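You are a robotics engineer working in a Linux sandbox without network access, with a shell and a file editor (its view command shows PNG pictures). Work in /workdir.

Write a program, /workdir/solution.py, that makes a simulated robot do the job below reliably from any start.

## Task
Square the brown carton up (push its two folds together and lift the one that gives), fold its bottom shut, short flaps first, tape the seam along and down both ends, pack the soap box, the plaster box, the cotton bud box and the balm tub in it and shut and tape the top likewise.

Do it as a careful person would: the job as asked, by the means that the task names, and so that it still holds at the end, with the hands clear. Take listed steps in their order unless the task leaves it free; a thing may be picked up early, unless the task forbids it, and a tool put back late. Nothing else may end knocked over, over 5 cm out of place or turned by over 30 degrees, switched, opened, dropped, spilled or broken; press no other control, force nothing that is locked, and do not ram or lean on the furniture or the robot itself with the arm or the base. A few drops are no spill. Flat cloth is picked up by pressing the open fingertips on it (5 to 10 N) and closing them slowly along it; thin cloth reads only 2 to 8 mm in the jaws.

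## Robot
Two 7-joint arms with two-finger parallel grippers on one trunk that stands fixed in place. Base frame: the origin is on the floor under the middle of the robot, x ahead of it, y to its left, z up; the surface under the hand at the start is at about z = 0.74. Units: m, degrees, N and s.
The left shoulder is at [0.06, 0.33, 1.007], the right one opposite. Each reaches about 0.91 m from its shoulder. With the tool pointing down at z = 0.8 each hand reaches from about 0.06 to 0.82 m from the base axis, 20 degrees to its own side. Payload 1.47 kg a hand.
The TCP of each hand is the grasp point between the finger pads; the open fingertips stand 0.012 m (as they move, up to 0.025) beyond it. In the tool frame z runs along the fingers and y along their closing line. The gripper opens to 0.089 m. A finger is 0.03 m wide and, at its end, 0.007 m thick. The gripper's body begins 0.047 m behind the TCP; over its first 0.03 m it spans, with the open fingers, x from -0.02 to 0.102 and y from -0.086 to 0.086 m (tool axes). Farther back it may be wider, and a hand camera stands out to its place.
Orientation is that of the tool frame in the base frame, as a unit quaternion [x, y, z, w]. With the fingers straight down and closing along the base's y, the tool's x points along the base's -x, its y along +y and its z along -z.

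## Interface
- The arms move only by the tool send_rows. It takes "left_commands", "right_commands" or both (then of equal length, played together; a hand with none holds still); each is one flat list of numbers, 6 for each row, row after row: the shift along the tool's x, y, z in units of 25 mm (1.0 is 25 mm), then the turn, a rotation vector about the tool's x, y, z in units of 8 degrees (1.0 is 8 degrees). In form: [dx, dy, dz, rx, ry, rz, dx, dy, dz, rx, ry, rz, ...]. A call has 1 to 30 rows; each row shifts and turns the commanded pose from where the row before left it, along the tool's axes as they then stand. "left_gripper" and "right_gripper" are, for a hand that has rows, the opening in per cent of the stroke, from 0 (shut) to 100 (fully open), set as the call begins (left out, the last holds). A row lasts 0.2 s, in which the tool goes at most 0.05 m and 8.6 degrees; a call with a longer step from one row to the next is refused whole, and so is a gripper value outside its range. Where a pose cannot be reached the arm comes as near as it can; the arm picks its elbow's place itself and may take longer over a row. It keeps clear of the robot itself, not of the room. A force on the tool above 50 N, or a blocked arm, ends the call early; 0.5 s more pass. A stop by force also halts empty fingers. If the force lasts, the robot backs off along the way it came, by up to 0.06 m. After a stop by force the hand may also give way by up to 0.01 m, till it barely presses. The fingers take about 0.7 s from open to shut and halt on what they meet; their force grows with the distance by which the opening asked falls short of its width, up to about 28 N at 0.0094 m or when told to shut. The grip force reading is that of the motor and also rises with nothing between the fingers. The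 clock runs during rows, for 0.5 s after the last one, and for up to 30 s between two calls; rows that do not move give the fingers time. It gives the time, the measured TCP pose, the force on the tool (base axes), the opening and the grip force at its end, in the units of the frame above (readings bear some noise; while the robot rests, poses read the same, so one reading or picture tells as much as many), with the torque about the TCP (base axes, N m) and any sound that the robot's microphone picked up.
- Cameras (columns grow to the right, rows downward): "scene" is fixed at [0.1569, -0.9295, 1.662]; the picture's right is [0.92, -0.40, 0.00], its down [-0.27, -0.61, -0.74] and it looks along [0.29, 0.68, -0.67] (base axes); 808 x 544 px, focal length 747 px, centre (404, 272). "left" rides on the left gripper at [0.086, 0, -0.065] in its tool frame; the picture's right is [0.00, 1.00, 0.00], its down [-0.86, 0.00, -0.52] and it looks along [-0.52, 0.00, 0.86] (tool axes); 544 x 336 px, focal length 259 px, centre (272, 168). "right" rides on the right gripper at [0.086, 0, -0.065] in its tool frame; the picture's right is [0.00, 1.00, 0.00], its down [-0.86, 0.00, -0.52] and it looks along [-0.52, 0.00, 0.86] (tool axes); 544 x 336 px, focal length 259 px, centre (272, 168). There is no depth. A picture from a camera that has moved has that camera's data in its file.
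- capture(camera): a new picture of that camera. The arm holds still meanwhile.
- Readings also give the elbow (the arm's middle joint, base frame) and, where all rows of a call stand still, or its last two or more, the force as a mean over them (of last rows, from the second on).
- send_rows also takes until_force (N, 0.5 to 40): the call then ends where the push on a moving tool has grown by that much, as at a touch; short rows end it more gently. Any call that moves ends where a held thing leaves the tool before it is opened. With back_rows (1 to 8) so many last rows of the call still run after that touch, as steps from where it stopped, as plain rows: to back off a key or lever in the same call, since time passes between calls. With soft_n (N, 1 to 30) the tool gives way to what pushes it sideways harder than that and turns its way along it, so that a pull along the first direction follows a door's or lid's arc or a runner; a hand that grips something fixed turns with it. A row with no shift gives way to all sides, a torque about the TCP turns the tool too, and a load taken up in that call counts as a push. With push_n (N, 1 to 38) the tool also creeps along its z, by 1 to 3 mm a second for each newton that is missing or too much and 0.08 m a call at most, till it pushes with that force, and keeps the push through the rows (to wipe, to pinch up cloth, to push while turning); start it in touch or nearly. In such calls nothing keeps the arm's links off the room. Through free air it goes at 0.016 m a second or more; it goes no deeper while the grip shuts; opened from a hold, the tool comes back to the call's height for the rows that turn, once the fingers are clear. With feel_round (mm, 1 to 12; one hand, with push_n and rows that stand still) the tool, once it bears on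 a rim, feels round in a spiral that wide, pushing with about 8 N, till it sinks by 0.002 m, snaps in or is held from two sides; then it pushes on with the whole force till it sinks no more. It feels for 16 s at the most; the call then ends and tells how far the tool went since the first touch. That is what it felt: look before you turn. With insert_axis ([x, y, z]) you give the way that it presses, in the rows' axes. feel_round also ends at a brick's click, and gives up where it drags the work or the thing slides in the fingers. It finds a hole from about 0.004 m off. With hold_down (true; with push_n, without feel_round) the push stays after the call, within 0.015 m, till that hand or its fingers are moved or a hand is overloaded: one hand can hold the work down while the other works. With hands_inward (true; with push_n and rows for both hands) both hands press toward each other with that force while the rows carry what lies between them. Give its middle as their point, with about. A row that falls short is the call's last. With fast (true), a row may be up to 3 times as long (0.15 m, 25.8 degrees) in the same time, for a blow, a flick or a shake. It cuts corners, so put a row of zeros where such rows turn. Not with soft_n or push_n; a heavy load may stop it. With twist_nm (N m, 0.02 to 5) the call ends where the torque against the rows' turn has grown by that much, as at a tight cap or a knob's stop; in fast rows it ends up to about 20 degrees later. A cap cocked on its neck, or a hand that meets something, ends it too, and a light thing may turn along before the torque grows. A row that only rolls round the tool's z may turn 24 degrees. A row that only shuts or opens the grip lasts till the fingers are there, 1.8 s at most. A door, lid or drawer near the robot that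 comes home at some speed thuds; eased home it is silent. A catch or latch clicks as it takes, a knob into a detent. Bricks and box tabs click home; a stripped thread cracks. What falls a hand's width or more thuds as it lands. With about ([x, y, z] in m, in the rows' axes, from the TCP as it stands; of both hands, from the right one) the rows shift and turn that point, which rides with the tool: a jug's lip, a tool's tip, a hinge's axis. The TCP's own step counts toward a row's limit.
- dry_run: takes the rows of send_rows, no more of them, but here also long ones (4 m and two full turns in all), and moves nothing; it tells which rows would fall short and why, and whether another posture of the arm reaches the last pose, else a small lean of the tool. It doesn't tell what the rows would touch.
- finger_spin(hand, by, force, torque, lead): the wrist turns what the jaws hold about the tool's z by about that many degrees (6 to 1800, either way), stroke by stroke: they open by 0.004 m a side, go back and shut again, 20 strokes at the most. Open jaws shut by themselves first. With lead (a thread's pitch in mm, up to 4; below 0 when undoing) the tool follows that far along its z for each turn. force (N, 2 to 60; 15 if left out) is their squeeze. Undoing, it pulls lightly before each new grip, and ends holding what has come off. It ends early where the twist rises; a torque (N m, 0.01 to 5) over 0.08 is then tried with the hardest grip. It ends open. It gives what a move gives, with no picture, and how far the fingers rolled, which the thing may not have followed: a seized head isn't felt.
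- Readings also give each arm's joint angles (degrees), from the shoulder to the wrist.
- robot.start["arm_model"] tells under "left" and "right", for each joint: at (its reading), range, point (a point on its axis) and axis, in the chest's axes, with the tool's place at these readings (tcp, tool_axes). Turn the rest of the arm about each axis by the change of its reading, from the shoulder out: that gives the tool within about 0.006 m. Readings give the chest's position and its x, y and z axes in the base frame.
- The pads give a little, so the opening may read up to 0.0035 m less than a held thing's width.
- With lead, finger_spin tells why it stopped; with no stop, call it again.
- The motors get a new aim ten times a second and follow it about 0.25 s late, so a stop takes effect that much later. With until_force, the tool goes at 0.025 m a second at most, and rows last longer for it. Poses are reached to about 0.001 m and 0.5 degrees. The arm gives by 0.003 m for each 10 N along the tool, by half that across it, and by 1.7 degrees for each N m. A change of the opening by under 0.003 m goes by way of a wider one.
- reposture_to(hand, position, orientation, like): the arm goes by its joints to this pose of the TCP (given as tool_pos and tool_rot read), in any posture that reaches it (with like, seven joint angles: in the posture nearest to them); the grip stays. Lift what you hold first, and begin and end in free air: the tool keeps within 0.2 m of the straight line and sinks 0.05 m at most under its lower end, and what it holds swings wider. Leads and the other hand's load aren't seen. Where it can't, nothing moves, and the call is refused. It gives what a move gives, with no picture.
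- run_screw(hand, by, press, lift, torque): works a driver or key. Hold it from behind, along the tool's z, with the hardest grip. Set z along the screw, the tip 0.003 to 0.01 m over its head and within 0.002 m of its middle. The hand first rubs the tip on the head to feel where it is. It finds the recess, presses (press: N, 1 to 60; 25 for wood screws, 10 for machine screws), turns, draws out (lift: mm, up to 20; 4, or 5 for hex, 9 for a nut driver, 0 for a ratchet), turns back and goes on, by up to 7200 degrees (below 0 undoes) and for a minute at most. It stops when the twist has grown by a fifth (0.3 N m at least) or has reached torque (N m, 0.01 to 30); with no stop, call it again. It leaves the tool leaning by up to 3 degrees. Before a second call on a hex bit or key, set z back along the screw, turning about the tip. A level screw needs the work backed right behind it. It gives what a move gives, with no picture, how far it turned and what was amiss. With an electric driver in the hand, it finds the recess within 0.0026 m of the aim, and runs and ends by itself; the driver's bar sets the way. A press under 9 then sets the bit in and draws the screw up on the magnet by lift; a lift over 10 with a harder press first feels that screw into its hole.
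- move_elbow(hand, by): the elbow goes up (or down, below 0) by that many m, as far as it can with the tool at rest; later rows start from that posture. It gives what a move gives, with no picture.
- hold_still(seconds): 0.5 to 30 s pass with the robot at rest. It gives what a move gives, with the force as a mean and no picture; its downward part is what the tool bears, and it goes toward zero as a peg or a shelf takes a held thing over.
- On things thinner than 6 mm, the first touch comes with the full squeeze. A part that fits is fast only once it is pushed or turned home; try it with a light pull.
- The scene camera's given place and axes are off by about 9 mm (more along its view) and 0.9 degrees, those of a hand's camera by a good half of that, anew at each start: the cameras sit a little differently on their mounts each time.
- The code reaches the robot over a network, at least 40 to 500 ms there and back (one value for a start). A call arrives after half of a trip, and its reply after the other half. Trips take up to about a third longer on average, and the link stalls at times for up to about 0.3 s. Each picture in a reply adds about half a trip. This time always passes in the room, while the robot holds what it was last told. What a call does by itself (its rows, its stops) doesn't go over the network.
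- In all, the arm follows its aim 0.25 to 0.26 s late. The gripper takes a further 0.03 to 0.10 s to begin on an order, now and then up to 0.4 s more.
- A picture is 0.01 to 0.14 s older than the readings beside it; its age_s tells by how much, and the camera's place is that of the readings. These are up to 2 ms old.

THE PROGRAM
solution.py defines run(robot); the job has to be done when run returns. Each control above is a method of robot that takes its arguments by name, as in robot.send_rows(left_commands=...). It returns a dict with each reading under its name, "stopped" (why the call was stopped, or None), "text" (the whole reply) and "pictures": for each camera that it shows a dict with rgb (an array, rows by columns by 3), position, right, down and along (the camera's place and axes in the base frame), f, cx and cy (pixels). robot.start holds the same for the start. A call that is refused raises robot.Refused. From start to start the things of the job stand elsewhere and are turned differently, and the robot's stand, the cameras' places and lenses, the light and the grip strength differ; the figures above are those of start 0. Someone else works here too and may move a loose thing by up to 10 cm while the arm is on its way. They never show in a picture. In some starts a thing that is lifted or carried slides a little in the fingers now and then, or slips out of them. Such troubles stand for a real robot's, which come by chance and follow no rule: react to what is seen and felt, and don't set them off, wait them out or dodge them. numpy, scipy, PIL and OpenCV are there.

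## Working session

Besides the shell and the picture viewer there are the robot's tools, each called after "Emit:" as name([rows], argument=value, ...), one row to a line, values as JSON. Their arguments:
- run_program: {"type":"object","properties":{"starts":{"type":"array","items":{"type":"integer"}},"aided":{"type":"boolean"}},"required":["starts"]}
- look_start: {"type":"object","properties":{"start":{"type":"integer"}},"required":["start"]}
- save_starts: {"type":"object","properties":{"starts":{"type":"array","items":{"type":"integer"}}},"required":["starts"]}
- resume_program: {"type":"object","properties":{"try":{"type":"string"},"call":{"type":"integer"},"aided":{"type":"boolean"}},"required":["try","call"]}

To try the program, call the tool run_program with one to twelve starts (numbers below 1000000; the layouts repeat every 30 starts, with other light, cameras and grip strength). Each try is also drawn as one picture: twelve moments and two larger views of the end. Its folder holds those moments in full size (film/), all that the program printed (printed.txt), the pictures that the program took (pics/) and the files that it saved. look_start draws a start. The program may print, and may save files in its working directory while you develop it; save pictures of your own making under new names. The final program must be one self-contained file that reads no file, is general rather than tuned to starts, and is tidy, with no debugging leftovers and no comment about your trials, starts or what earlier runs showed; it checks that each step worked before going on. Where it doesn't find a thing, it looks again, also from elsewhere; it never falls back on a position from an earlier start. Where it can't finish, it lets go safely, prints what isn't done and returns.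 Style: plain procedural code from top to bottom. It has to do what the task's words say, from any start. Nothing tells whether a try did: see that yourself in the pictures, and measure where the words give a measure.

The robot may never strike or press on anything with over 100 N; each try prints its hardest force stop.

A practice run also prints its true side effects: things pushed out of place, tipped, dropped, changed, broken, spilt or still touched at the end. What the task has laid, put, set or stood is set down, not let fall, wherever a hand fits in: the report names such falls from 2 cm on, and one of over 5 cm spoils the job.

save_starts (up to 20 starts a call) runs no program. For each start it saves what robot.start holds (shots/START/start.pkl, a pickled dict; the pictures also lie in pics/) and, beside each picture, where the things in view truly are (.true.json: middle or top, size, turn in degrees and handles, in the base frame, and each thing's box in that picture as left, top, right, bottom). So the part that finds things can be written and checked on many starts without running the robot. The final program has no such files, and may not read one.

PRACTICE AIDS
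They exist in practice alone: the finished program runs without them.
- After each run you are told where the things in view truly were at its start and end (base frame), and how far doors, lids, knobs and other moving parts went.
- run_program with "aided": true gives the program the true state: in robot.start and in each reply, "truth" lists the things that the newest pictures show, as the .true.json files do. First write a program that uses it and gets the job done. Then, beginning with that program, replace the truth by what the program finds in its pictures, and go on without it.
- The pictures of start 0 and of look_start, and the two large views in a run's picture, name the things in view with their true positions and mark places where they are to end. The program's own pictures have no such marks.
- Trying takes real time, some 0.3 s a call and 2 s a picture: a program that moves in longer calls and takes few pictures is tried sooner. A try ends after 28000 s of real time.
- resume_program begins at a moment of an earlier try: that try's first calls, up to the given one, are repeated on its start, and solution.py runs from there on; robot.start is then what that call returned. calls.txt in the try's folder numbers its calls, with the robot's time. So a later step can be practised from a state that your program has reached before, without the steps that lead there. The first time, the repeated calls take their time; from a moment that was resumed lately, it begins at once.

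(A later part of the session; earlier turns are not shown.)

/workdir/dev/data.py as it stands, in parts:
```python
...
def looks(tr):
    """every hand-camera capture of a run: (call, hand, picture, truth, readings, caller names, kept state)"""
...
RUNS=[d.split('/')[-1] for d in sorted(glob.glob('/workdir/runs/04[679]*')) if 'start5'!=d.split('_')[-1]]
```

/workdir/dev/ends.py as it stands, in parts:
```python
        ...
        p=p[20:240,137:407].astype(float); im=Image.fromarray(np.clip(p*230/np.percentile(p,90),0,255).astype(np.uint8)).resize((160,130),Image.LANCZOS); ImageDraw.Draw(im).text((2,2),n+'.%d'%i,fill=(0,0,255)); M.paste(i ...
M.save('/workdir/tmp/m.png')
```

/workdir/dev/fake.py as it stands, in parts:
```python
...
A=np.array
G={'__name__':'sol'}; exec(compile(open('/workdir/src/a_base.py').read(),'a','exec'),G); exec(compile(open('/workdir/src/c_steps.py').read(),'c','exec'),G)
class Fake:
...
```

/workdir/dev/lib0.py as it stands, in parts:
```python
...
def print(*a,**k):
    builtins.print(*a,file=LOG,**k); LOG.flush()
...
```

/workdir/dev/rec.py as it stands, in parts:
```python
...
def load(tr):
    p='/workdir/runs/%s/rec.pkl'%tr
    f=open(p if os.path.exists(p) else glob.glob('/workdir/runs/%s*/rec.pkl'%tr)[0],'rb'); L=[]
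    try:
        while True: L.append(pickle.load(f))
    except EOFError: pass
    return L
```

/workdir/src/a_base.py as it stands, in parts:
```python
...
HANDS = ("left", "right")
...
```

```bash
cd /workdir && cat src/c_steps.py
```

```text
# ---------------------------------------------------------------- the carton

def approach_carton(poses_at, wrist=None, widths=None):
    """Bring the hands to poses over the carton and look, till the carton stays where it was seen."""
    for _ in range(4):
        box = S["box"]
        if wrist:
            rise()
            for hand, pose in poses_at(box).items():
                swing(hand, shifted(pose, Z * max(0, 1.0 - pose[0][2])), wrist)
        go(poses_at(box), rows=4, widths=widths)
        wrist, seen = None, see_carton(poses_at(box))
        if norm(seen["mid"] - box["mid"]) < 0.025 and seen["u"] @ box["u"] > cos(8):
            return seen
    raise Trouble("the carton does not stay in its place")


def survey():
    """Find the carton and the tape gun, and pick the place to work at."""
    for hand, y in (("right", -0.17), ("left", 0.26)):
        swing(hand, camera_pose(np.array([0.47, y, TABLE]), -Z, 0.45, -X), CAMERA_FAR)
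    x, y = front_wall(see_flat_carton())[:2]
    S["work"] = np.array([max(0.405, x - 0.087), max(-0.135, y - 0.155), TABLE])
    S["gun"] = see_gun(None)


def front_wall(box):
    """The middle of the wall that a lying carton rests on, at the table's height."""
    point = box["mid"] + box["u"] * 0.075 * cos(box["angle"])
    return np.array([point[0], point[1], TABLE])


def square_up():
    """Push the two folds together, lift the right one, and bend the walls past square so that they spring back to it."""
    gap = 0.030

    def left_edge(box, s, lean):
        axes = tool_axes(-sin(lean) * box["u"] - cos(lean) * Z, box["v"])
        return place(front_wall(box) + s * box["u"] + Z * (0.0003 + 0.014 * sin(lean)), axes, [0, 0.007, TIP])

    def right_edge(box, s, height, lean):
        axes = tool_axes(sin(lean) * box["u"] - cos(lean) * Z, box["v"])
        return place(front_wall(box) + s * box["u"] + Z * height, axes, [0, gap / 2, tip_length(gap)])

    def outside(box, margin, lift=0.0):
        start = box["angle"] if box["angle"] > 10 else 2
        return {"left": shifted(left_edge(box, 0.11 + margin, 10), Z * lift),
                "right": right_edge(box, -0.11 - 0.15 * cos(start) - margin, 0.008 + 0.15 * (sin(start) - sin(2)) + lift, 20)}

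    box = approach_carton(lambda b: outside(b, 0.014, 0.07), CAMERA_FAR, {"left": 0, "right": gap})
    u, start = box["u"], box["angle"] if box["angle"] > 10 else 2
    go(outside(box, 0.014, 0.02), step=0.02)
    go(outside(box, 0.014), step=0.005)
    squeeze = np.interp(start, [0, 10, 30, 80], [0.017, 0.017, 0.006, 0.002])
    go(outside(box, -squeeze), rows=10)
    (left, left_axes), (right, right_axes) = measured("left"), measured("right")
    left_fold = (left + left_axes @ [0, 0.007, TIP] - front_wall(box)) @ u
    hinge = (right + right_axes @ [0, gap / 2, tip_length(gap)] - front_wall(box)) @ u + 0.15 * cos(start)

    def opening(angle):
        slide = 0.04 * (angle - start) / (90 - start)
        push = np.interp(angle, [0, 10, 30, 80], [0.018, 0.018, 0.006, 0.002])
        sag = np.interp(angle, [0, 20, 60, 80], [0, 0, 0.005, 0.007])
        return {"left": left_edge(box, left_fold - slide - push, np.interp(angle, [20, 70], [10, 25])),
                "right": right_edge(box, hinge - slide + (push - 0.15) * cos(angle), 0.008 + 0.15 * (sin(angle) - sin(2)) - sag, 20)}

    def top_edge(angle, sag=None, lean=0):
        sag = np.interp(angle, [85, 110, 125], [0.005, 0.003, 0.001]) if sag is None else sag
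        return {"right": right_edge(box, hinge - 0.04 - 0.15 * cos(angle), 0.0065 + 0.15 * sin(angle) - sag, lean)}

    angles = np.r_[span(2, 15, 1.3), span(15, 80, 2.6)]
    sweep(opening, angles[angles > min(start, 79)])
    go({"left": shifted(S["left"], u * 0.002), **top_edge(86, 0.010, 10)}, rows=6)
    go({"left": shifted(S["left"], u * 0.003), **top_edge(92, 0.007, 2)}, rows=6)
    shift("left", u * 0.012 + Z * 0.004, rows=3)
    shift("left", u * 0.02 + Z * 0.06)
    shift("left", u * 0.10 + Z * 0.12)
    sweep(top_edge, span(92, 135, 3))
    wait(22)
    sweep(top_edge, span(135, 105, 3))
    go(top_edge(100, -0.02), rows=4)
    shift("right", -u * 0.10 + Z * 0.10)
    S["box"] = dict(box, mid=front_wall(box) - u * 0.04 + Z * MIDDLE["lying"], angle=90.0)
    box = approach_carton(over_ends, CAMERA_UP)
    if abs(box["angle"] - 90) > 8:
        raise Trouble("the carton is not square")


def at_ends(point, u, tilt, reach):
    """Both hands with their fingertips on the end walls, reach from the point, swung by tilt about u."""
    down = turn(u, tilt) @ -Z
    return {hand: place(point + side * reach * u, tool_axes(-side * cos(38) * u + sin(38) * down, -down), [0.015, 0, tip_length(0.056)])
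            for hand, side in SIDES.items()}


def over_ends(box):
    return at_ends(np.array([box["mid"][0], box["mid"][1], 0.97]), box["u"], 0, 0.20)


def quarter_turn(tilt, end_tilt, stance, spot, above=0.0):
    """Press the carton between the hands, above its middle by so much, turn it about its length and set it on a spot."""
    box = approach_carton(over_ends, CAMERA_UP, dict.fromkeys(HANDS, 0.052))
    if box["stance"] == stance:
        return
    u, hold = box["u"], box["mid"] + Z * above
    rest = spot + Z * MIDDLE[stance] + turn(Y, end_tilt - tilt) @ Z * above

    def carried(k, lift):
        point = hold + (rest - hold) * k
        point[2] = TABLE + (hold[2] - TABLE) * cos(90 * k) + (rest[2] - TABLE) * sin(90 * k) + lift
        return at_ends(point, unit(u + (Y - u) * k), tilt + (end_tilt - tilt) * k, 0.107)

    go(at_ends(hold + Z * 0.04, u, tilt, 0.15))
    go(at_ends(hold, u, tilt, 0.128), step=0.015)
    go(carried(0, 0), step=0.004)
    if min(side * reading(hand, "contact_force") @ u for hand, side in SIDES.items()) < 3:
        raise Trouble("the hands do not hold the carton")
    # The fingers open a little on the way, so that one of them may lift off the wall without ending the move.
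    stations = [(0, 0.008), (0, 0.016)] + [(k, 0.016) for k in span(0, 1, 0.05)] + [(1, lift) for lift in span(0.016, 0, 0.003)]
    sweep(lambda station: carried(*station), stations, dict.fromkeys(HANDS, 0.056))
    go(at_ends(rest, Y, end_tilt, 0.12), step=0.004, widths=dict.fromkeys(HANDS, 0.06))
    go(at_ends(rest + Z * 0.03, Y, end_tilt, 0.15), step=0.015)
    S["box"] = dict(box, mid=spot + Z * MIDDLE[stance], u=Y, v=X, stance=stance)
    if approach_carton(over_ends)["stance"] != stance:
        raise Trouble("the carton did not come to stand " + stance)


def fold_short_flaps():
    """Fold both short flaps in together, far enough and for long enough that they stay down."""
    def pressing(box, angle, off=0.0, lift=0.0):
        poses = {}
        for hand, side in SIDES.items():
            inward = -side * box["u"]
            along, out = sin(angle) * inward + cos(angle) * Z, sin(angle) * Z - cos(angle) * inward
            point = box["mid"] - 0.1115 * inward + Z * (0.047 + lift) + 0.055 * along + (0.0015 + off) * out
            edge = -0.015 * np.clip((105 - angle) / 15, -1, 1)
            poses[hand] = place(point, tool_axes(sin(15) * inward - cos(15) * Z, -inward), [edge, 0, TIP])
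        return poses

    def hovering(box):
        return pressing(box, 0, 0.03, 0.07)

    box = approach_carton(hovering, CAMERA_OUT, {"left": 0, "right": 0})
    if min(box["short"]) < 70:
        deepest = 138 if box["stance"] == "upright" else 142
        go(pressing(box, 0, 0.025), step=0.02)
        go(pressing(box, 0), step=0.008)
        sweep(lambda angle: pressing(box, angle), np.r_[span(0, 130, 6), span(130, deepest, 3)])
        wait(30)
        sweep(lambda angle: pressing(box, angle), span(deepest, 60, 6))
        go(pressing(box, 45, lift=0.07), step=0.02)
        S["box"] = dict(box, short=(86.0, 86.0))
        if min(approach_carton(hovering)["short"]) < 70:
            raise Trouble("a short flap does not stay down")


def from_near(box):
    """The left hand's axes for holding the seam, leaning back out of the tape gun's way."""
    back = sin(28) * box["u"] - cos(28) * box["v"]
    return tool_axes(-sin(47) * back - cos(47) * Z, -back)


def on_seam(box, s, lift):
    """The left hand with one open fingertip on each long flap."""
    return place(box["mid"] + s * box["u"] + Z * (HALF_H + lift), from_near(box), [-0.015, 0, tip_length(0.06)])


def fold_long_flaps():
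    """Fold both long flaps shut and leave the left hand holding them."""
    def pressing(box, angle, off=0.0, lift=0.0):
        u, poses = box["u"], {}
        for hand, side in SIDES.items():
            inward = side * box["v"]
            along, out = sin(angle) * inward + cos(angle) * Z, sin(angle) * Z - cos(angle) * inward
            radius = np.interp(angle, [40, 90], [0.052, 0.064 if side > 0 else 0.052])
            point = box["mid"] - 0.0765 * inward + Z * (0.051 + lift) + radius * along + (0.0015 + off) * out
            point -= u * (0.06 if side > 0 else 0.078)
            axes = from_near(box) if side > 0 else tool_axes(sin(28) * u - cos(28) * Z + sin(8) * box["v"], -u)
            poses[hand] = place(point + out * (0.015 * abs(axes[:, 0] @ out) + 0.007 * abs(axes[:, 1] @ out)), axes, [0, 0, TIP])
        return poses

    def hovering(box):
        return pressing(box, 0, 0.02, 0.07)

    rise()
    swing("right", shifted(hovering(S["box"])["right"], Z * 0.03 - Y * 0.05), CAMERA_OUT)
    swing("left", shifted(hovering(S["box"])["left"], Z * 0.04 + Y * 0.12), FROM_NEAR)
    box = approach_carton(hovering, widths={"left": 0, "right": 0})
    u, v = box["u"], box["v"]
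    go(pressing(box, 0, 0.02), step=0.02)
    go(pressing(box, 0), step=0.008)
    sweep(lambda angle: pressing(box, angle), span(0, 94, 5))
    for width in (0.02, 0.04, 0.06):
        point = box["mid"] - 0.057 * u - 0.020 * v + Z * 0.056
        go({"left": place(point, from_near(box), [-0.015, width / 2 + 0.0035, tip_length(width)])}, rows=2, widths={"left": width})
    go({"left": on_seam(box, -0.031, -0.010)}, rows=3)
    shift("right", Z * 0.02, step=0.005)
    shift("right", Z * 0.09 - u * 0.09)
    S["box"] = dict(box, long=(90.0, 90.0))
    box = see_carton(["right"])
    if min(box["long"]) < 84 or reading("left", "contact_force")[2] < 6:
        raise Trouble("the long flaps are not held shut")


# ---------------------------------------------------------------- the tape gun

def about_nose(gun, angle, lean, lift=0.0):
    """The right hand at the handle of a gun that is tipped up about its nose."""
    point = gun[0] + gun[1] @ (GUN_NOSE + turn(Y, angle) @ (GUN_GRIP - GUN_NOSE)) + Z * lift
    return {"right": place(point, gun[1] @ turn(Y, -lean) @ np.diag([1.0, -1, -1]), [0, 0, 0.0245])}


def take_gun():
    """Pinch the handle lightly, tip the gun up till it hangs from the fingers, then grip it hard."""
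    swing("right", camera_pose(S["gun"][0] - X * 0.05, -Z, 0.36, -X), CAMERA_FAR)
    grip("right", STROKE)
    gun = see_gun(S["gun"])
    for _ in range(4):
        go(about_nose(gun, 0, 0, 0.16), widths={"right": 0.056})
        go(about_nose(gun, 0, 0, 0.07), step=0.03)
        guess, gun = gun, see_gun(gun)
        if norm(gun[0] - guess[0]) < 0.015:
            break
    S["gun"] = gun
    go(about_nose(gun, 0, 0, 0.03), step=0.02)
    if not go(about_nose(gun, 0, 0), step=0.006, until_force=8):
        raise Trouble("the fingers met the tape gun")
    go(about_nose(gun, 0, 0), rows=5, widths={"right": 0.0187})
    if not 0.0195 < reading("right", "width") < 0.026:
        raise Trouble("the fingers did not get the gun's handle")
    S["holding"]["right"] = 0.012
    sweep(lambda angle: about_nose(gun, angle, 0.52 * angle), span(0, 65, 2.5))
    grip("right", 0)
    go(about_nose(gun, 65, 0.52 * 65, 0.06), step=0.01)
    go({"right": (np.array([S["work"][0] + 0.06, S["work"][1] - 0.28, 1.08]), tool_axes(-Z, X))}, step=0.02, spin=4)
    wait(1.5)
    S["weight"] = reading("right", "contact_force")[2]
    see_held_gun()


def return_gun():
    """Stand the gun on its nose where it lay, and lay it down with a light grip."""
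    gun, (_, held) = S["gun"], S["held"]
    lean = np.degrees(np.arctan2(held[2, 0], held[0, 0])) - 60

    def laying(angle, lift=0.0):
        return about_nose(gun, angle, lean * angle / 60, lift)

    rise(["right"], 1.08)
    go(laying(60, 0.10), step=0.02, spin=5)
    go(laying(60, 0.035), step=0.02)
    go(laying(60, -0.004), step=0.005, until_force=3)
    sweep(laying, span(60, 3, 2.5), {"right": 0.0187})
    go(laying(0, -0.004), step=0.003, until_force=4)
    del S["holding"]["right"]
    grip("right", 0.056)
    shift("right", Z * 0.07, step=0.02)
    if norm(see_gun(gun)[0] - gun[0]) > 0.04:
        raise Trouble("the tape gun is not back in its place")
    rise(["right"])


def gun_at(box, s, height, lean, aside=0.0):
    """The right hand's pose for the roller's middle at s along the seam and a height over the shut flaps."""
    ahead = -box["u"]
    axes = tool_axes(box["v"], -cos(lean) * ahead - sin(lean) * Z)
    point = box["mid"] + s * ahead + Z * (HALF_H + height) + aside * box["v"]
    return {"right": place(point, axes @ S["held"][1].T, S["held"][0] + S["held"][1] @ ROLLER)}


def roller_state(box, lean):
    """Where the roller is, and the force on it: as a vector, and as an angle from the first wall's normal."""
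    position, axes = measured("right")
    origin, gun = axes @ S["held"][0], axes @ S["held"][1]
    arm, weight = origin + gun @ ROLLER, Z * S["weight"]
    moment = reading("right", "moment") - np.cross(origin + gun @ GUN_MASS_AT, weight)
    force = unit(arm) * ((reading("right", "contact_force") - weight) @ unit(arm)) + np.cross(moment, arm) / (arm @ arm)
    force -= box["v"] * (force @ box["v"])
    if norm(force) > 18:
        raise Trouble("the roller is caught")
    at = position + arm - box["mid"]
    return {"s": -at @ box["u"], "height": at[2] - HALF_H, "aside": at @ box["v"], "force": force, "lean": lean,
            "angle": (np.degrees(np.arctan2(force[2], force @ box["u"])) + 90) % 360 - 90}


def roll(box, state, by, angle, push, lean=None):
    """Move the roller on, pressing it with push on a face whose normal has that angle."""
    lean = state["lean"] if lean is None else lean
    ahead = -box["u"]

    def give(force, lean):
        along = cos(lean) * ahead + sin(lean) * Z
        return 0.0026 * force - 0.0021 * along * (along @ force)

    roller = S["held"][0] + S["held"][1] @ ROLLER
    point = S["right"][0] + S["right"][1] @ roller + by - 0.5 * state["aside"] * box["v"]
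    point += give(state["force"], state["lean"]) - give(push * (sin(angle) * Z - cos(angle) * ahead), lean)
    pose = place(point, turn(np.cross(Z, ahead), state["lean"] - lean) @ S["right"][1], roller)
    rows = int(max(norm(pose[0] - S["right"][0]) / 0.006, abs(lean - state["lean"]) / 2.5)) + 1
    play({"right": between(S["right"], pose, rows) + [pose] * 3})
    return roller_state(box, lean)


def tape_seam():
    """Roll tape up the left wall, along the seam and down the right wall, and cut it."""
    box, stay = S["box"], np.zeros(3)
    u, v = box["u"], box["v"]
    for s, height, lean, aside in ((0.15, 0.03, 40, 0.07), (0.03, 0.035, 42, 0.08), (-0.16, 0.035, 50, 0.08), (-0.16, -0.02, 72, 0), (-0.15, -0.065, 86, 0)):
        go(gun_at(box, s, height, lean, aside), step=0.03, spin=5)
    see_held_gun()
    go(gun_at(box, -0.15, -0.065, 86), rows=3)
    S["heard"].clear()
    state = roll(box, roller_state(box, 86), -u * 0.025, 0, 1)
    for push in (2.5, 3, 3.5, 4, 4.5, 5, 5):
        state = roll(box, state, stay, 0, push)
    while state["angle"] < 20 and state["height"] < 0.015:
        state = roll(box, state, Z * np.clip(-0.004 - state["height"], 0.005, 0.015), 0, 5)
    for _ in range(10):
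        if state["angle"] < 76:
            a = np.clip(state["angle"], 0, 90)
            b = min(a + 30, 90)
            state = roll(box, state, ROLLER_R * ((cos(b) - cos(a)) * u + (sin(b) - sin(a)) * Z), b, 5)
    for _ in range(2):
        state = roll(box, state, -u * 0.012, 90, 7)
    shift("left", Z * 0.03, step=0.004)
    shift("left", -v * 0.12, step=0.02)
    state = roller_state(box, 86)
    while state["s"] < 0.085:
        state = roll(box, state, -u * 0.02, 90, 7, np.interp(state["s"] + 0.02, [-0.085, 0.085], [86, 38]))
    go({"left": shifted(on_seam(box, 0.06, 0.02), -v * 0.12)}, step=0.02)
    go({"left": on_seam(box, 0.06, 0.02)}, step=0.02)
    go({"left": on_seam(box, 0.06, -0.010)}, step=0.005)
    state = roller_state(box, state["lean"])
    while state["force"][2] > 2.5 and state["s"] < 0.14:
        state = roll(box, state, -u * 0.004, 90, 5.5, 38)
    state = roll(box, state, -u * 0.003 - Z * 0.012, 180, 0)
    for _ in range(4):
        if -state["force"] @ u < 4.2:
            state = roll(box, state, stay, 180, 5)
    for _ in range(4):
        state = roll(box, state, -Z * 0.0125, 180, 5)
    whole = "snap" not in S["heard"]
    S["heard"].clear()
    for lean in (42, 46, 50, 54):
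        if "snap" not in S["heard"]:
            state = roll(box, state, stay, 180, 5, lean)
    roll(box, state, stay, 180, 0)
    shift("right", -u * 0.03, step=0.005)
    go(gun_at(box, 0.20, 0.0, 60), step=0.015, spin=4)
    see_held_gun()
    shift("left", Z * 0.03, step=0.005)
    upright = tool_axes(-Z, S["left"][1][:, 0])
    go({"left": (S["left"][0] + Z * 0.05, upright)}, step=0.02, spin=6)
    go({"left": (box["mid"] * [1, 1, 0] + u * 0.14 + Z * 1.02, upright)}, step=0.03)
    if not whole:
        print("the tape parted")


# ---------------------------------------------------------------- the goods

def take_good(name):
    """Grip one of the goods across its width, with the camera on the side away from the arm."""
    width, _, height = GOODS[name]

    def over(good, lift):
        middle, along = good
        along = along * np.sign(along @ (middle - [0.06, 0.33, 0]))
        point = np.array([middle[0], middle[1], middle[2] - height / 2 + 0.009 + lift])
        return {"left": place(point, tool_axes(-Z, along), [0, 0, tip_length(width)])}

    rise(["left"])
    swing("left", camera_pose(np.array([S["work"][0] + 0.06, 0.30, TABLE]), -Z, 0.45, -X), CAMERA_FAR)
    good = see_good(name)
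    for _ in range(4):
        go(over(good, 0.12), widths={"left": width + 0.022})
        go(over(good, 0.06), step=0.03)
        guess, good = good, see_good(name, good)
        if norm(good[0] - guess[0]) < 0.015:
            break
    go(over(good, 0.04), step=0.02)
    if not go(over(good, 0), step=0.006, until_force=6):
        raise Trouble("the fingers met the " + name)
    grip("left", width - 0.008)
    if abs(reading("left", "width") - width) > 0.0045:
        raise Trouble("the fingers did not get the " + name)
    S["holding"]["left"] = width - 0.006
    go(over(good, 0.08), step=0.02)


def pack(name, end, side):
    """Set one of the goods into a quarter of the carton. The far ones are then pushed to the wall, to leave room for the fingers."""
    width, _, height = GOODS[name]

    def inside(box, s, aside, lift, lean=0.0):
        u, v = box["u"], box["v"]
        point = box["mid"] + end * s * u + aside * v + Z * (lift + 0.007 - HALF_H)
        return {"left": place(point, tool_axes(sin(lean) * v - cos(lean) * Z, -end * u), [0, 0, tip_length(width)])}

    take_good(name)
    go({"left": (S["left"][0] * [1, 1, 0] + [-0.04, 0, 0.98], S["left"][1])}, step=0.03)
    twist = np.degrees(np.arctan2(S["left"][1][1, 0], S["left"][1][0, 0]))
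    go({"left": (np.array([S["work"][0], S["box"]["mid"][1] + 0.2, 1.0]), tool_axes(-Z, turn(Z, (twist - 90 * end) / 2) @ X))}, step=0.03, spin=6)
    box = approach_carton(lambda b: {**inside(b, 0.028, 0, 0.215), "right": over_ends(b)["right"]})
    if not (go(inside(box, 0.028, 0, 0.062), step=0.008, until_force=6)):
        raise Trouble("the hand met the carton")
    go(inside(box, 0.047, 0.028 * side, 0.055, 16 * side), step=0.008, spin=3)
    go(inside(box, 0.047, 0.028 * side, 0.010, 16 * side), step=0.004, until_force=3)
    del S["holding"]["left"]
    grip("left", width + 0.007)
    go(inside(box, 0.047, 0.028 * side, 0.055, 16 * side), step=0.008)
    go(inside(box, 0.040, -0.012 * (side > 0), 0.060), step=0.008, spin=3, widths={"left": 0})
    if side > 0:
        go(inside(box, 0.045, -0.014, 0.012), step=0.008, until_force=4)
        go(inside(box, 0.045, 0.075 - width - 0.013, 0.012), step=0.004)
    go(inside(box, 0.030, 0, 0.06), step=0.015)
    go(inside(box, 0.028, 0, 0.215), step=0.025)
    see_packed(name)


# ---------------------------------------------------------------- the job

def shut_and_tape():
    fold_short_flaps()
    fold_long_flaps()
    take_gun()
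    tape_seam()
    return_gun()
    approach_carton(over_ends, CAMERA_UP)


def run(robot):
    S.clear()
    S.update(robot=robot, now=robot.start, heard=[], holding={})
    S.update({hand: measured(hand) for hand in HANDS})
    survey()
    square_up()
    quarter_turn(-10, 80, "bottom up", S["work"])
    shut_and_tape()
    quarter_turn(80, -10, "lying", S["work"] + [-0.02, 0.04, 0])
    quarter_turn(80, -10, "upright", S["work"] * [1, 0, 1] - Y * 0.085, 0.03)
    for name, end, side in zip(GOODS, (-1, -1, 1, 1), (1, -1, 1, -1)):
        pack(name, end, side)
    shut_and_tape()
```

```bash
cd /workdir && cat dev/data.py dev/rec.py dev/proxy2.py dev/mk.sh dev/cam.py dev/mont.py; ls runs | tail -30; ls shots/0 shots/0/pics; cat shots/0/pics/*left.true.json | head -150
```

```text
import sys,glob; sys.path.insert(0,'/workdir/dev')
from rec import load
import numpy as np
def looks(tr):
    """every hand-camera capture of a run: (call, hand, picture, truth, readings, caller names, kept state)"""
    L=load(tr); now=L[0]; out=[]
    for i,e in enumerate(L[1:],1):
        if isinstance(e[2],tuple): continue
        if e[0]!='capture': now=e[2]; continue
        h=e[1]['camera']
        if h!='scene': out.append(dict(i=i,hand=h,pic=e[2]['pictures'][h],truth={t['name']:t for t in e[2].get('truth',[])},now=now,fn=[f[0] for f in e[3]],keep=e[4]))
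    return L[0],out
RUNS=[d.split('/')[-1] for d in sorted(glob.glob('/workdir/runs/04[679]*')) if 'start5'!=d.split('_')[-1]]
import pickle,glob,os
def load(tr):
    p='/workdir/runs/%s/rec.pkl'%tr
    f=open(p if os.path.exists(p) else glob.glob('/workdir/runs/%s*/rec.pkl'%tr)[0],'rb'); L=[]
    try:
        while True: L.append(pickle.load(f))
    except EOFError: pass
    return L


# ---- practice-only wrapper: records and logs replies, replays them when resuming ----
import pickle as _pk, builtins as _bi, traceback as _tb, sys as _sys
_LOG=open('log.txt','w'); _TR={}
def dbg(*a): _bi.print(*a,file=_LOG); _LOG.flush()
def _f(p,k=1): return ','.join('%.0f'%(x*k) for x in p)
def _truth(T):
    o=[]; D={t['name']:t for t in T}
    try:
        b=true_box(D)
        if b: o.append('B[%s] y%.0f W%.0f %s s%s l%s'%(_f(b['mid'],1000),np.degrees(np.arctan2(b['v'][1],b['v'][0])),b['angle'],b['stance'][:2],_f(b['short']),_f(b['long'])))
    except NameError: pass
    return ' '.join(o),D
class _Proxy:
    def __init__(s,robot,src,n):
        s.r=robot; s.Refused=robot.Refused; s.n=n; s.i=0; s.f=open('rec.pkl','wb'); s.old=[]
        if src:
            with open(src,'rb') as f:
                try:
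                    while True: s.old.append(_pk.load(f))
                except EOFError: pass
            s.start=s.old.pop(0)
        else: s.start=robot.start
        _pk.dump(s.start,s.f); s.warned=0; s.last={}
    def __getattr__(s,name):
        def call(**kw):
            s.i+=1; globals()['CALL']=s.i; name_=name
            fr=[(f.name,f.lineno) for f in _tb.extract_stack()[:-1] if 'solution' in f.filename]
            fr=[f for f in fr if f[0] not in ('run','go','play','sweep','shift','photos','<lambda>','attempt')]
            if s.i<=s.n:
                nm,k,rep=s.old[s.i-1][:3]
                same=nm==name and k.keys()==kw.keys() and all((np.shape(k[a])==np.shape(kw[a]) and np.allclose(k[a],kw[a],atol=0.06 if a!='like' else 3)) if not isinstance(k[a],str) else k[a]==kw[a] for a in k)
                if not same and s.warned<3: s.warned+=1; _bi.print('REPLAY MISMATCH at call',s.i,nm,name)
                kw=k; name_=nm
            else:
                try: rep=getattr(s.r,name)(**kw)
                except s.Refused as e: rep=('refused',str(e))
            keep={k:S[k] for k in ('box','held','work') if k in S}
            _pk.dump((name_,kw,rep,fr,keep),s.f); s.f.flush()
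            where='>'.join(f[0] for f in fr[-2:])+':%d'%(fr[-1][1] if fr else 0)
            if isinstance(rep,tuple): dbg('#%d'%s.i,where,'REFUSED',rep[1]); raise s.Refused(rep[1])
            tr,D=_truth(rep.get('truth',[])); _TR.update(D); line='#%d %s'%(s.i,where)
            if name_=='capture': line+=' PIC '+kw['camera']
            else:
                line+=' t%.0f'%rep['time_s']
                for h in HANDS:
                    F=rep[h+'_contact_force']
                    if h+'_commands' in kw or kw.get('hand')==h or norm(F)>2.5: line+=' %s[%s] F[%s] w%.0f'%(h[0].upper(),_f(rep[h+'_tool_pos'],1000),_f(F),1000*rep[h+'_width'])
                if name_=='reposture_to': line+=' q'+_f(rep[kw['hand']+'_joint angles'])
            if tr!=s.last.get('B'): line+=' '+tr; s.last['B']=tr
            for n,t in D.items():
                if n in GOODS or n=='red tape gun':
                    x='%s[%s] y%.0f t%.0f'%(n.split()[-2][:3],_f(t['centre'],1000),t['yaw'],t['tilt']); o=s.last.get(n)
                    if o is None or (norm(np.array(t['centre'])-o)>.0025 and (name_=='capture' or n in GOODS or 'roll' not in where)): line+=' '+x; s.last[n]=np.array(t['centre'])
            if 'heard' in rep['text']: line+=' <%s>'%rep['text'].split('heard:')[-1].split('\n')[0].strip()
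            if rep['stopped']: line+=' STOP '+rep['stopped'][11:70]
            if 'out of reach' in rep['text']: line+=' SHORT '+[l for l in rep['text'].split('\n') if 'out of reach' in l][0][:200]
            dbg(line)
            return rep
        return call
_rs=roller_state
def roller_state(box,lean):
    st=_rs(box,lean); dbg('      b%.0f s%.0f h%.0f v%.0f f%.1f a%.0f'%(lean,st['s']*1e3,st['height']*1e3,st['aside']*1e3,norm(st['force']),st['angle'])); return st
_run=run
def run(robot):
    try: _run(_Proxy(robot,_SRC,_N))
    except Exception: _bi.print(_tb.format_exc()[-700:]); dbg(_tb.format_exc()[-300:])
    _bi.print('calls',globals().get('CALL'))
#!/bin/bash
# mk.sh truth|see [try N]
cd /workdir
{ cat src/a_base.py; [ $1 = truth ] && cat src/b_truth.py || cat src/b_see.py; cat src/c_steps.py; [ $1 = see ] && sed -n '/^def true_box/,/^def see_carton/p' src/b_truth.py | head -n -1
if [ -n "$2" ]; then echo "_SRC='$(ls -d /workdir/runs/$2*)/rec.pkl'; _N=$3"; else echo "_SRC=None; _N=0"; fi; cat dev/proxy2.py; } > solution.py; python -m py_compile solution.py
import json,numpy as np
from PIL import Image
def load(f):
    d=json.load(open(f.replace('.png','.json'))); d={k:np.array(v) if isinstance(v,list) else v for k,v in d.items()}
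    d['rgb']=np.array(Image.open(f).convert('RGB')); return d
def ray(p,u,v): return p['along']+p['right']*(u-p['cx'])/p['f']+p['down']*(v-p['cy'])/p['f']
def onz(p,u,v,z):
    r=ray(p,u,v); return p['position']+r*(z-p['position'][2])/r[2]
def proj(p,X):
    d=np.asarray(X)-p['position']; z=d@p['along']; return np.stack([p['cx']+p['f']*(d@p['right'])/z,p['cy']+p['f']*(d@p['down'])/z],-1)
def tri(obs):
    M=np.zeros((3,3));b=np.zeros(3)
    for p,u,v in obs:
        r=ray(p,u,v); r/=np.linalg.norm(r); P=np.eye(3)-np.outer(r,r); M+=P; b+=P@p['position']
    return np.linalg.solve(M,b)
import sys
from PIL import Image, ImageDraw
# usage: mont.py out cols scale files...
out,cols,sc=sys.argv[1],int(sys.argv[2]),float(sys.argv[3]); fs=sys.argv[4:]
ims=[Image.open(f).convert('RGB') for f in fs]
w=int(544*sc); h=int(366*sc)
M=Image.new('RGB',(w*cols,h*((len(ims)+cols-1)//cols)))
for i,(f,im) in enumerate(zip(fs,ims)):
    k=min(w/im.width,h/im.height); im=im.resize((int(im.width*k),int(im.height*k)),Image.LANCZOS)
    ImageDraw.Draw(im).text((3,3),f.split('/')[-1],fill=(255,255,0))
    M.paste(im,((i%cols)*w,(i//cols)*h))
M.save(out)
039_start5
040_start5
041_start5
042_start5
043_start5
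044_start5
045_start5
046_start0
046_start5
047_start1
047_start10
047_start2
047_start20
047_start22
047_start23
047_start27
047_start9
048_start9
049_start31
049_start32
049_start33
049_start34
049_start39
049_start40
049_start50
049_start52
049_start53
049_start54
049_start56
049_start57
shots/0:
pics
start.pkl

shots/0/pics:
000_left.json
000_left.png
000_left.true.json
000_right.json
000_right.png
000_right.true.json
000_scene.json
000_scene.png
000_scene.true.json
{"time_s": 0.0, "things": [{"name": "brown carton", "centre": [0.421, -0.005, 0.742], "size": [0.22, 0.101, 0.004], "yaw": -90.0, "tilt": 0, "foot_top_z": [0.74, 0.743], "box": [87, 9, 118, 95]}, {"name": "soap box", "centre": [0.374, 0.305, 0.761], "size": [0.052, 0.082, 0.03], "yaw": -90.0, "tilt": 0, "foot_top_z": [0.746, 0.776], "box": [228, 0, 276, 53]}, {"name": "brown carton inside", "top": [0.376, -0.005, 0.818], "size": [0.208, 0.138], "yaw": -90.0}, {"name": "plaster box", "centre": [0.374, 0.215, 0.759], "size": [0.05, 0.075, 0.026], "yaw": -90.0, "tilt": 0, "foot_top_z": [0.746, 0.772], "box": [148, 0, 205, 50]}, {"name": "cotton bud box", "centre": [0.496, 0.305, 0.763], "size": [0.05, 0.085, 0.034], "yaw": -90.0, "tilt": 0, "foot_top_z": [0.746, 0.78], "box": [236, 80, 275, 147]}, {"name": "balm tub", "centre": [0.496, 0.215, 0.762], "size": [0.052, 0.052, 0.033], "yaw": -90.0, "tilt": 0, "foot_top_z": [0.746, 0.779], "box": [171, 94, 213, 136]}, {"name": "brown carton left wall", "centre": [0.421, 0.03, 0.748], "moves": "turns", "axis": [-1.0, 0.0, 0.0], "pivot": [0.421, -0.045, 0.749], "now": 2.0, "shut_open": [90.0, 0.0], "box": [0, 13, 116, 94]}, {"name": "brown carton left top flap", "centre": [0.506, 0.03, 0.748], "handles": [[0.536, 0.03, 0.748]], "moves": "turns", "axis": [0.0, 1.0,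 -0.03], "pivot": [0.468, 0.03, 0.748], "now": 0.0, "shut_open": [90.0, 0.0], "box": [7, 92, 129, 143]}, {"name": "brown carton front top flap", "centre": [0.51, -0.005, 0.742], "handles": [[0.54, -0.005, 0.742]], "moves": "turns", "axis": [0.0, -1.0, 0.0], "pivot": [0.472, -0.005, 0.742], "now": 0.0, "shut_open": [90.0, 0.0], "box": [7, 94, 131, 143]}, {"name": "brown carton back wall", "centre": [0.421, -0.155, 0.751], "moves": "turns", "axis": [-1.0, 0.0, 0.0], "pivot": [0.421, -0.265, 0.749], "now": 178.0, "shut_open": [90.0, 0.0], "box": [0, 85, 8, 97]}, {"name": "brown carton back top flap", "centre": [0.51, -0.155, 0.751], "handles": [[0.54, -0.155, 0.751]], "moves": "turns", "axis": [0.0, 1.0, 0.0], "pivot": [0.472, -0.155, 0.751], "now": 0.0, "shut_open": [90.0, 0.0], "box": [0, 97, 33, 145]}, {"name": "brown carton left bottom flap", "centre": [0.336, 0.03, 0.748], "handles": [[0.306, 0.006, 0.749]], "moves": "turns", "axis": [0.0, -1.0, 0.03], "pivot": [0.374, 0.03, 0.748], "now": 0.0, "shut_open": [90.0, 0.0], "box": [0, 0, 87, 15]}, {"name": "brown carton front bottom flap", "centre": [0.332, -0.005, 0.742], "handles": [[0.302, 0.031, 0.742]], "moves": "turns", "axis": [0.0, 1.0, 0.0], "pivot": [0.37, -0.005, 0.742], "now": 0.0, "shut_open": [90.0, 0.0]}, {"name": "brown carton right wall", "centre": [0.421, -0.19, 0.744], "moves": "turns", "axis": [-1.0, 0.0, 0.0], "pivot": [0.421, -0.115, 0.743], "now": 2.0, "shut_open": [90.0, 0.0]}, {"name": "brown carton right top flap", "centre": [0.506, -0.19, 0.744], "handles": [[0.536, -0.19, 0.744]], "moves": "turns", "axis": [0.0, -1.0, 0.03], "pivot": [0.468, -0.19, 0.744], "now": -0.0, "shut_open": [90.0, 0.0]}, {"name": "brown carton back bottom flap", "centre": [0.332, -0.155, 0.751], "handles": [[0.302, -0.191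, 0.751]], "moves": "turns", "axis": [0.0, -1.0, 0.0], "pivot": [0.37, -0.155, 0.751], "now": 0.0, "shut_open": [90.0, 0.0]}]}
```

```bash
cd /workdir && cat > tmp/v1.py <<'E'
import sys; sys.path.insert(0,'dev')
from data import *
import cv2
st,L=looks(sys.argv[1])
print(len(L))
ims=[]
for l in L:
    im=l['pic']['rgb'].copy(); 
    cv2.putText(im,'%d %s %s'%(l['i'],l['hand'][0],'>'.join(x[:9] for x in l['fn'][:3])),(4,22),0,.75,(0,0,0),4)
    cv2.putText(im,'%d %s %s'%(l['i'],l['hand'][0],'>'.join(x[:9] for x in l['fn'][:3])),(4,22),0,.75,(255,255,0),2)
    ims.append(cv2.resize(im,None,fx=.55,fy=.55,interpolation=cv2.INTER_AREA))
def mont(ims,cols,out):
    while len(ims)%cols: ims.append(ims[0]*0)
    M=np.vstack([np.hstack(ims[i:i+cols]) for i in range(0,len(ims),cols)])
    cv2.imwrite(out,M[...,::-1])
mont(ims[:42],6,'tmp/m.png'); mont(ims[42:],6,'tmp/m2.png')
E
python tmp/v1.py 049_start31
```

```text
70
```

View /workdir/tmp/m.png

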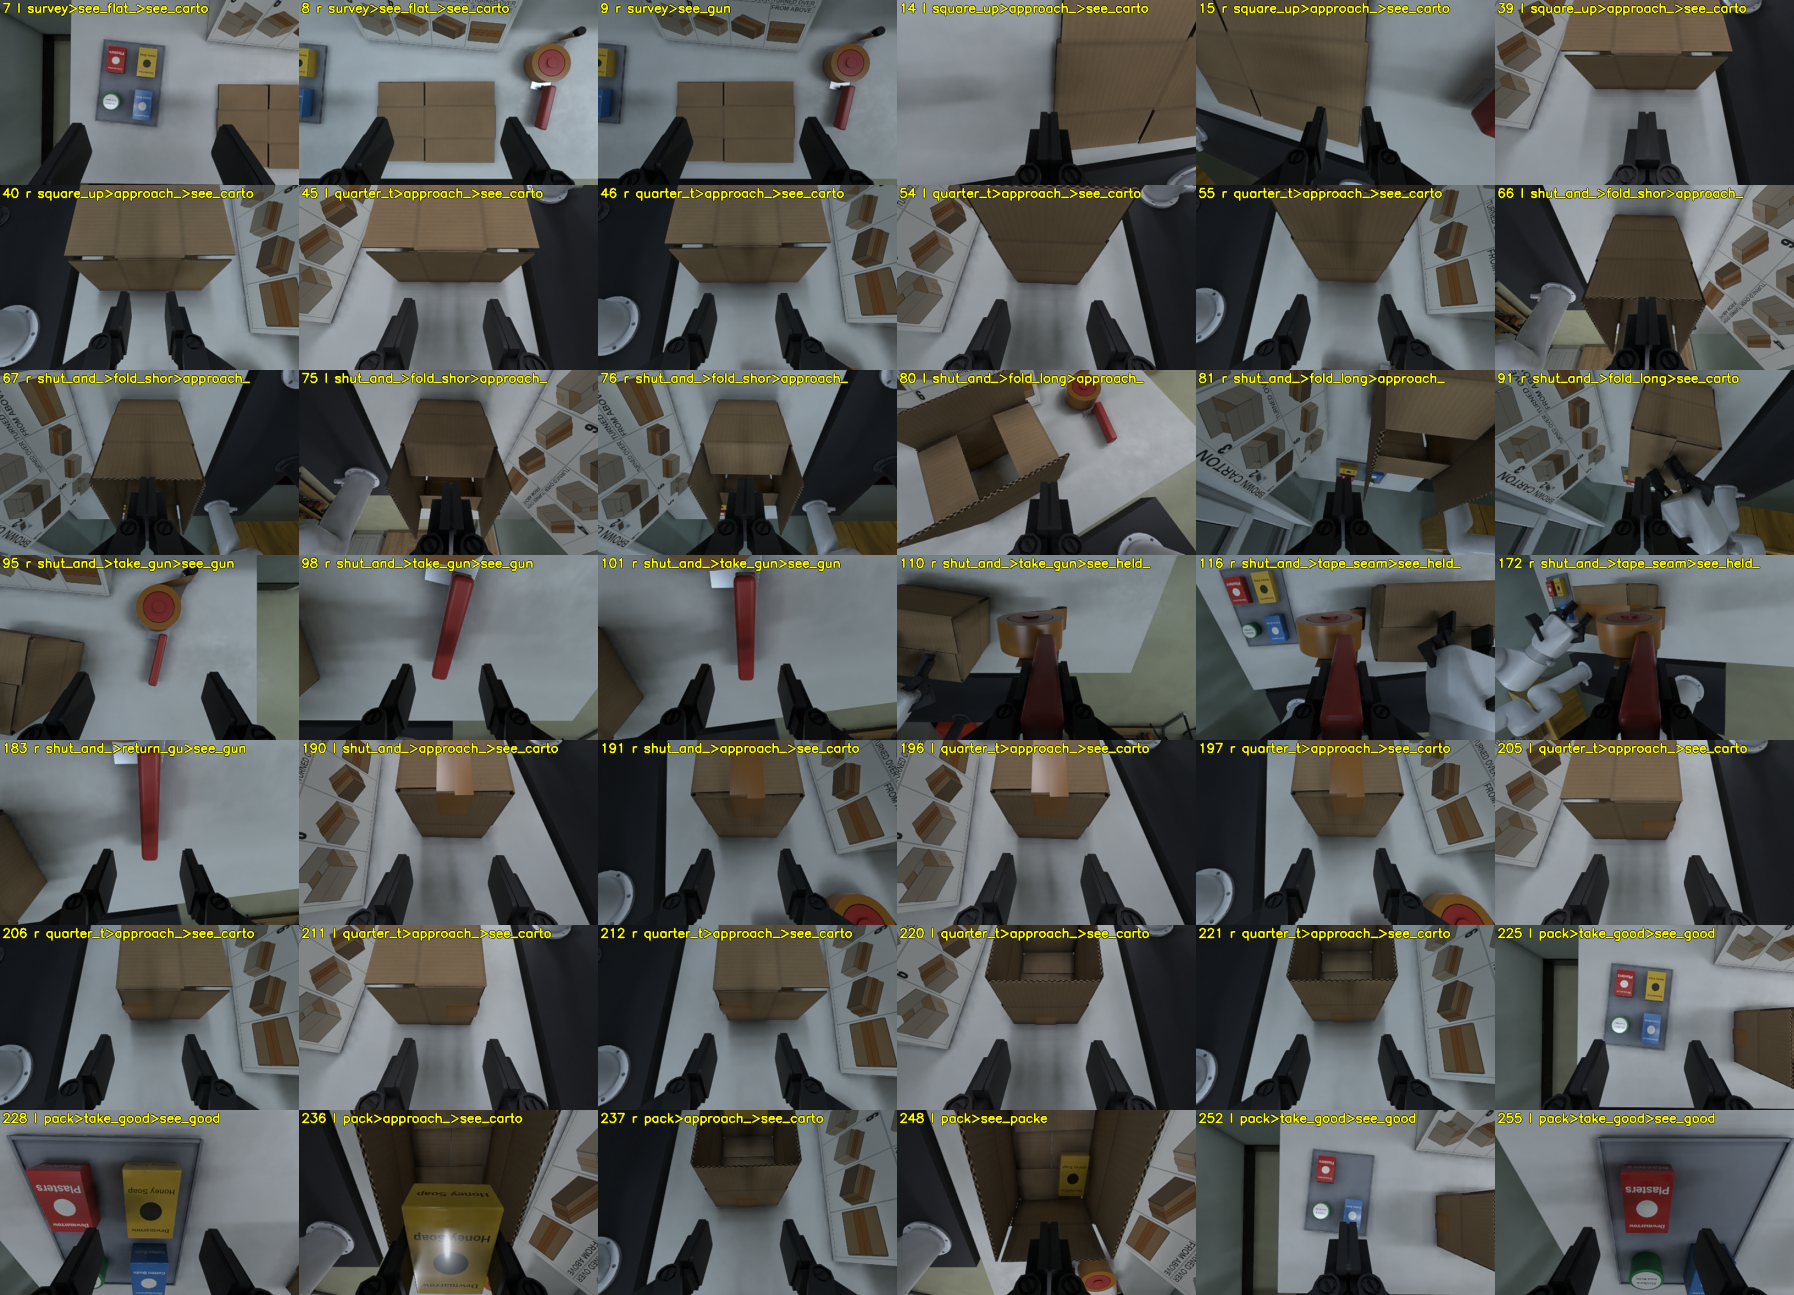

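View /workdir/tmp/m2.png

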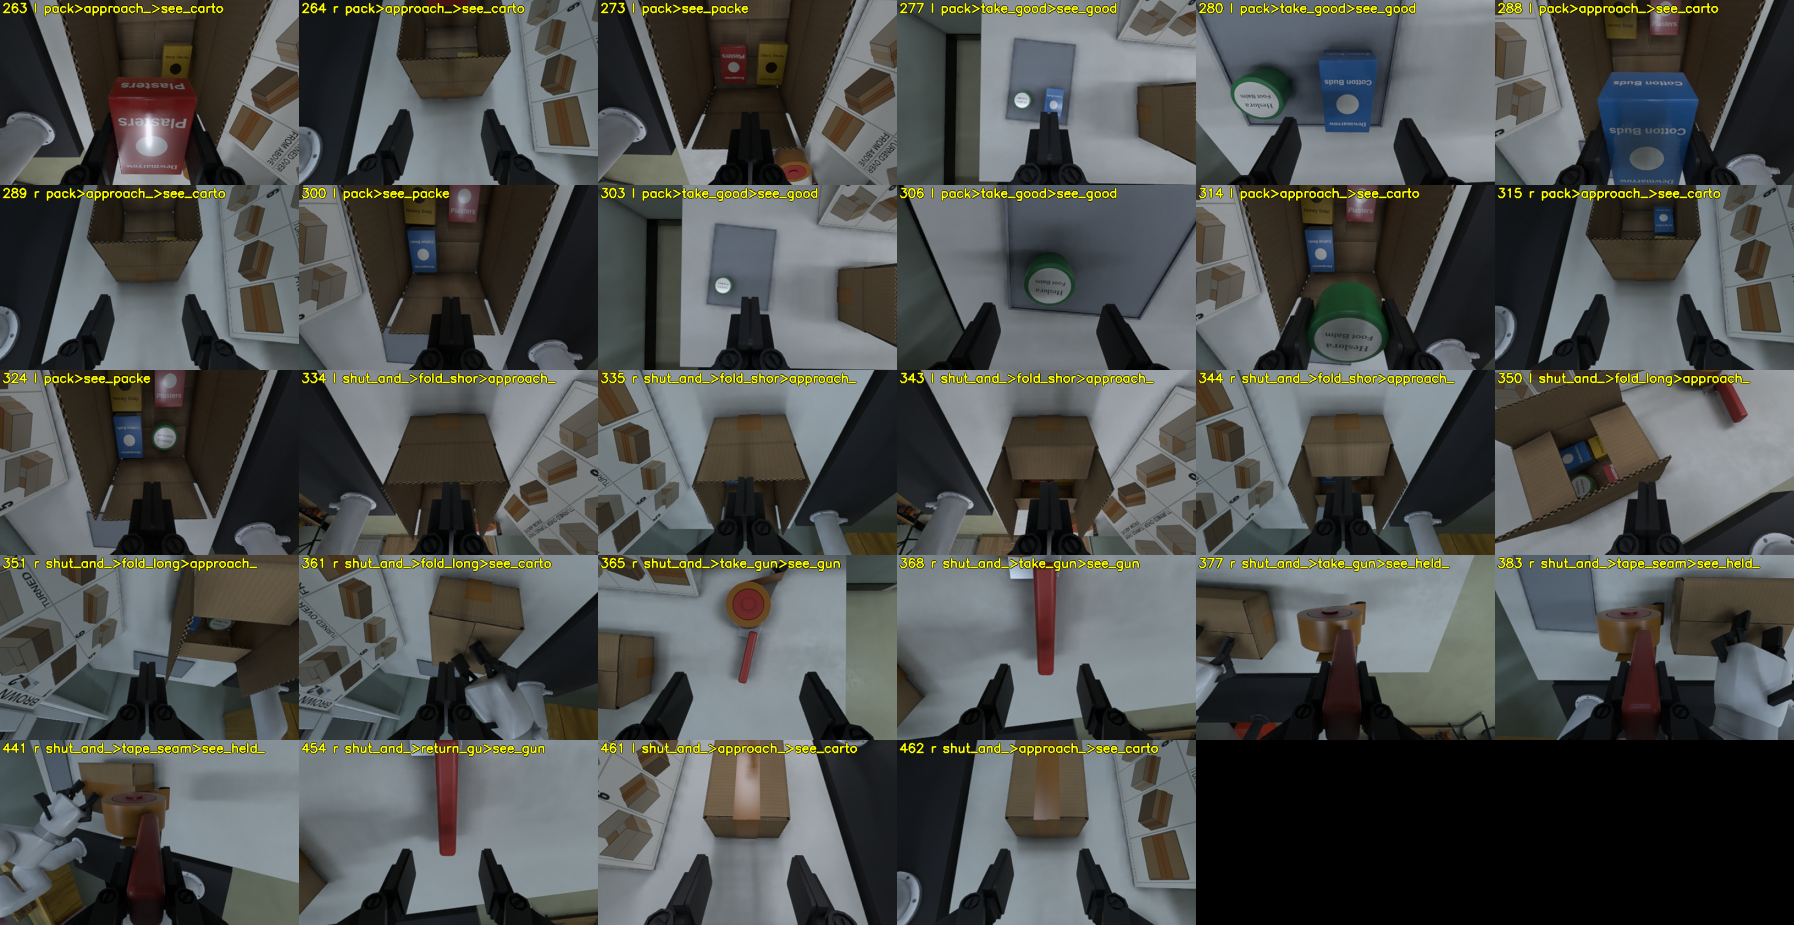

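```bash
cd /workdir && cat > dev/vis.py <<'E'
"""offline harness for the seeing layer"""
import sys,os,pickle; sys.path.insert(0,'/workdir/dev')
from data import *
import cv2
src=open('/workdir/src/a_base.py').read()+(open('/workdir/src/b_see.py').read() if os.path.exists('/workdir/src/b_see.py') else '')
t=open('/workdir/src/b_truth.py').read(); src+=t[t.index('def true_box'):t.index('def see_carton')]
exec(compile(src,'see','exec'),globals())
def cached(tr):
    p='/workdir/tmp/looks_%s.pkl'%tr
    if not os.path.exists(p): pickle.dump(looks(tr),open(p,'wb'))
    return pickle.load(open(p,'rb'))
def mont(ims,cols,out='tmp/m.png',sc=1):
    ims=[cv2.resize(i,(int(544*sc),int(336*sc)),interpolation=cv2.INTER_AREA) for i in ims]
    while len(ims)%cols: ims.append(ims[0]*0)
    cv2.imwrite('/workdir/'+out,np.vstack([np.hstack(ims[i:i+cols]) for i in range(0,len(ims),cols)])[...,::-1])
def label(im,s):
    cv2.putText(im,s,(4,22),0,.7,(0,0,0),4); cv2.putText(im,s,(4,22),0,.7,(255,255,0),2); return im
E
cat > tmp/v2.py <<'E'
exec(open('/workdir/dev/vis.py').read())
ims=[]
for tr in RUNS:
    st,L=cached(tr)
    print(tr,len(L),[ (h,round(st['pictures'][h]['f'],1),st['pictures'][h]['cx'],st['pictures'][h]['cy']) for h in HANDS], end=' ')
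    for l in L[:2]:
        rgb=l['pic']['rgb'].astype(float); lg=np.log(rgb+4); ch=np.dstack([lg[...,0]-lg[...,1],lg[...,2]-lg[...,1]]); br=rgb.mean(2)
        m=br>np.percentile(br,60); print(np.median(ch[m],0).round(2),int(np.median(br[m])),end=' ')
    print()
    ims.append(label(L[1]['pic']['rgb'].copy(),tr))
print(L[0]['pic'].keys())
mont(ims,5,sc=.62)
E
python tmp/v2.py
```

```text
046_start0 61 [('left', 259.4, 272.0, 168.0), ('right', 259.4, 272.0, 168.0)] [-0.01  0.04] 174 [-0.03  0.06] 162 
047_start1 14 [('left', 259.4, 272.0, 168.0), ('right', 259.4, 272.0, 168.0)] [-0.03  0.03] 177 [ 0.03 -0.01] 208 
047_start10 14 [('left', 259.4, 272.0, 168.0), ('right', 259.4, 272.0, 168.0)] [ 0.01 -0.05] 186 [ 0.06 -0.06] 150 
047_start2 31 [('left', 259.4, 272.0, 168.0), ('right', 259.4, 272.0, 168.0)] [ 0.01 -0.06] 166 [ 0.03 -0.05] 144 
047_start20 18 [('left', 259.4, 272.0, 168.0), ('right', 259.4, 272.0, 168.0)] [-0.07  0.07] 151 [-0.09  0.06] 156 
047_start22 18 [('left', 259.4, 272.0, 168.0), ('right', 259.4, 272.0, 168.0)] [-0.01 -0.02] 218 [ 0.02 -0.05] 130 
047_start23 18 [('left', 259.4, 272.0, 168.0), ('right', 259.4, 272.0, 168.0)] [ 0.01 -0.04] 194 [-0.01 -0.01] 142 
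047_start27 20 [('left', 259.4, 272.0, 168.0), ('right', 259.4, 272.0, 168.0)] [0.03 0.01] 156 [ 0.03 -0.02] 141 
047_start9 31 [('left', 259.4, 272.0, 168.0), ('right', 259.4, 272.0, 168.0)] [-0.01  0.03] 193 [-0.03  0.06] 175 
049_start31 70 [('left', 259.4, 272.0, 168.0), ('right', 259.4, 272.0, 168.0)] [-0.04  0.03] 143 [-0.08  0.04] 161 
049_start32 66 [('left', 259.4, 272.0, 168.0), ('right', 259.4, 272.0, 168.0)] [ 0.   -0.02] 197 [ 0.03 -0.05] 174 
049_start33 70 [('left', 259.4, 272.0, 168.0), ('right', 259.4, 272.0, 168.0)] [-0.01 -0.01] 150 [-0.18  0.1 ] 143 
049_start34 21 [('left', 259.4, 272.0, 168.0), ('right', 259.4, 272.0, 168.0)] [-0.01  0.05] 156 [-0.02  0.05] 127 
049_start39 20 [('left', 259.4, 272.0, 168.0), ('right', 259.4, 272.0, 168.0)] [ 0.01 -0.01] 203 [-0.02  0.01] 159 
049_start40 69 [('left', 259.4, 272.0, 168.0), ('right', 259.4, 272.0, 168.0)] [-0.02  0.06] 191 [-0.04  0.07] 184 
049_start50 70 [('left', 259.4, 272.0, 168.0), ('right', 259.4, 272.0, 168.0)] [-0.03  0.04] 148 [-0.02  0.04] 160 
049_start52 20 [('left', 259.4, 272.0, 168.0), ('right', 259.4, 272.0, 168.0)] [-0.06  0.06] 179 [-0.05  0.05] 171 
049_start53 21 [('left', 259.4, 272.0, 168.0), ('right', 259.4, 272.0, 168.0)] [-0.03  0.04] 146 [-0.03  0.03] 163 
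049_start54 69 [('left', 259.4, 272.0, 168.0), ('right', 259.4, 272.0, 168.0)] [-0.02  0.05] 136 [-0.05 -0.01] 126 
049_start56 69 [('left', 259.4, 272.0, 168.0), ('right', 259.4, 272.0, 168.0)] [-0.05  0.09] 167 [-0.02  0.05] 158 
049_start57 69 [('left', 259.4, 272.0, 168.0), ('right', 259.4, 272.0, 168.0)] [ 0.05 -0.04] 159 [-0.02  0.01] 156 
dict_keys(['position', 'right', 'down', 'along', 'f', 'cx', 'cy', 'age_s', 'rgb'])
```

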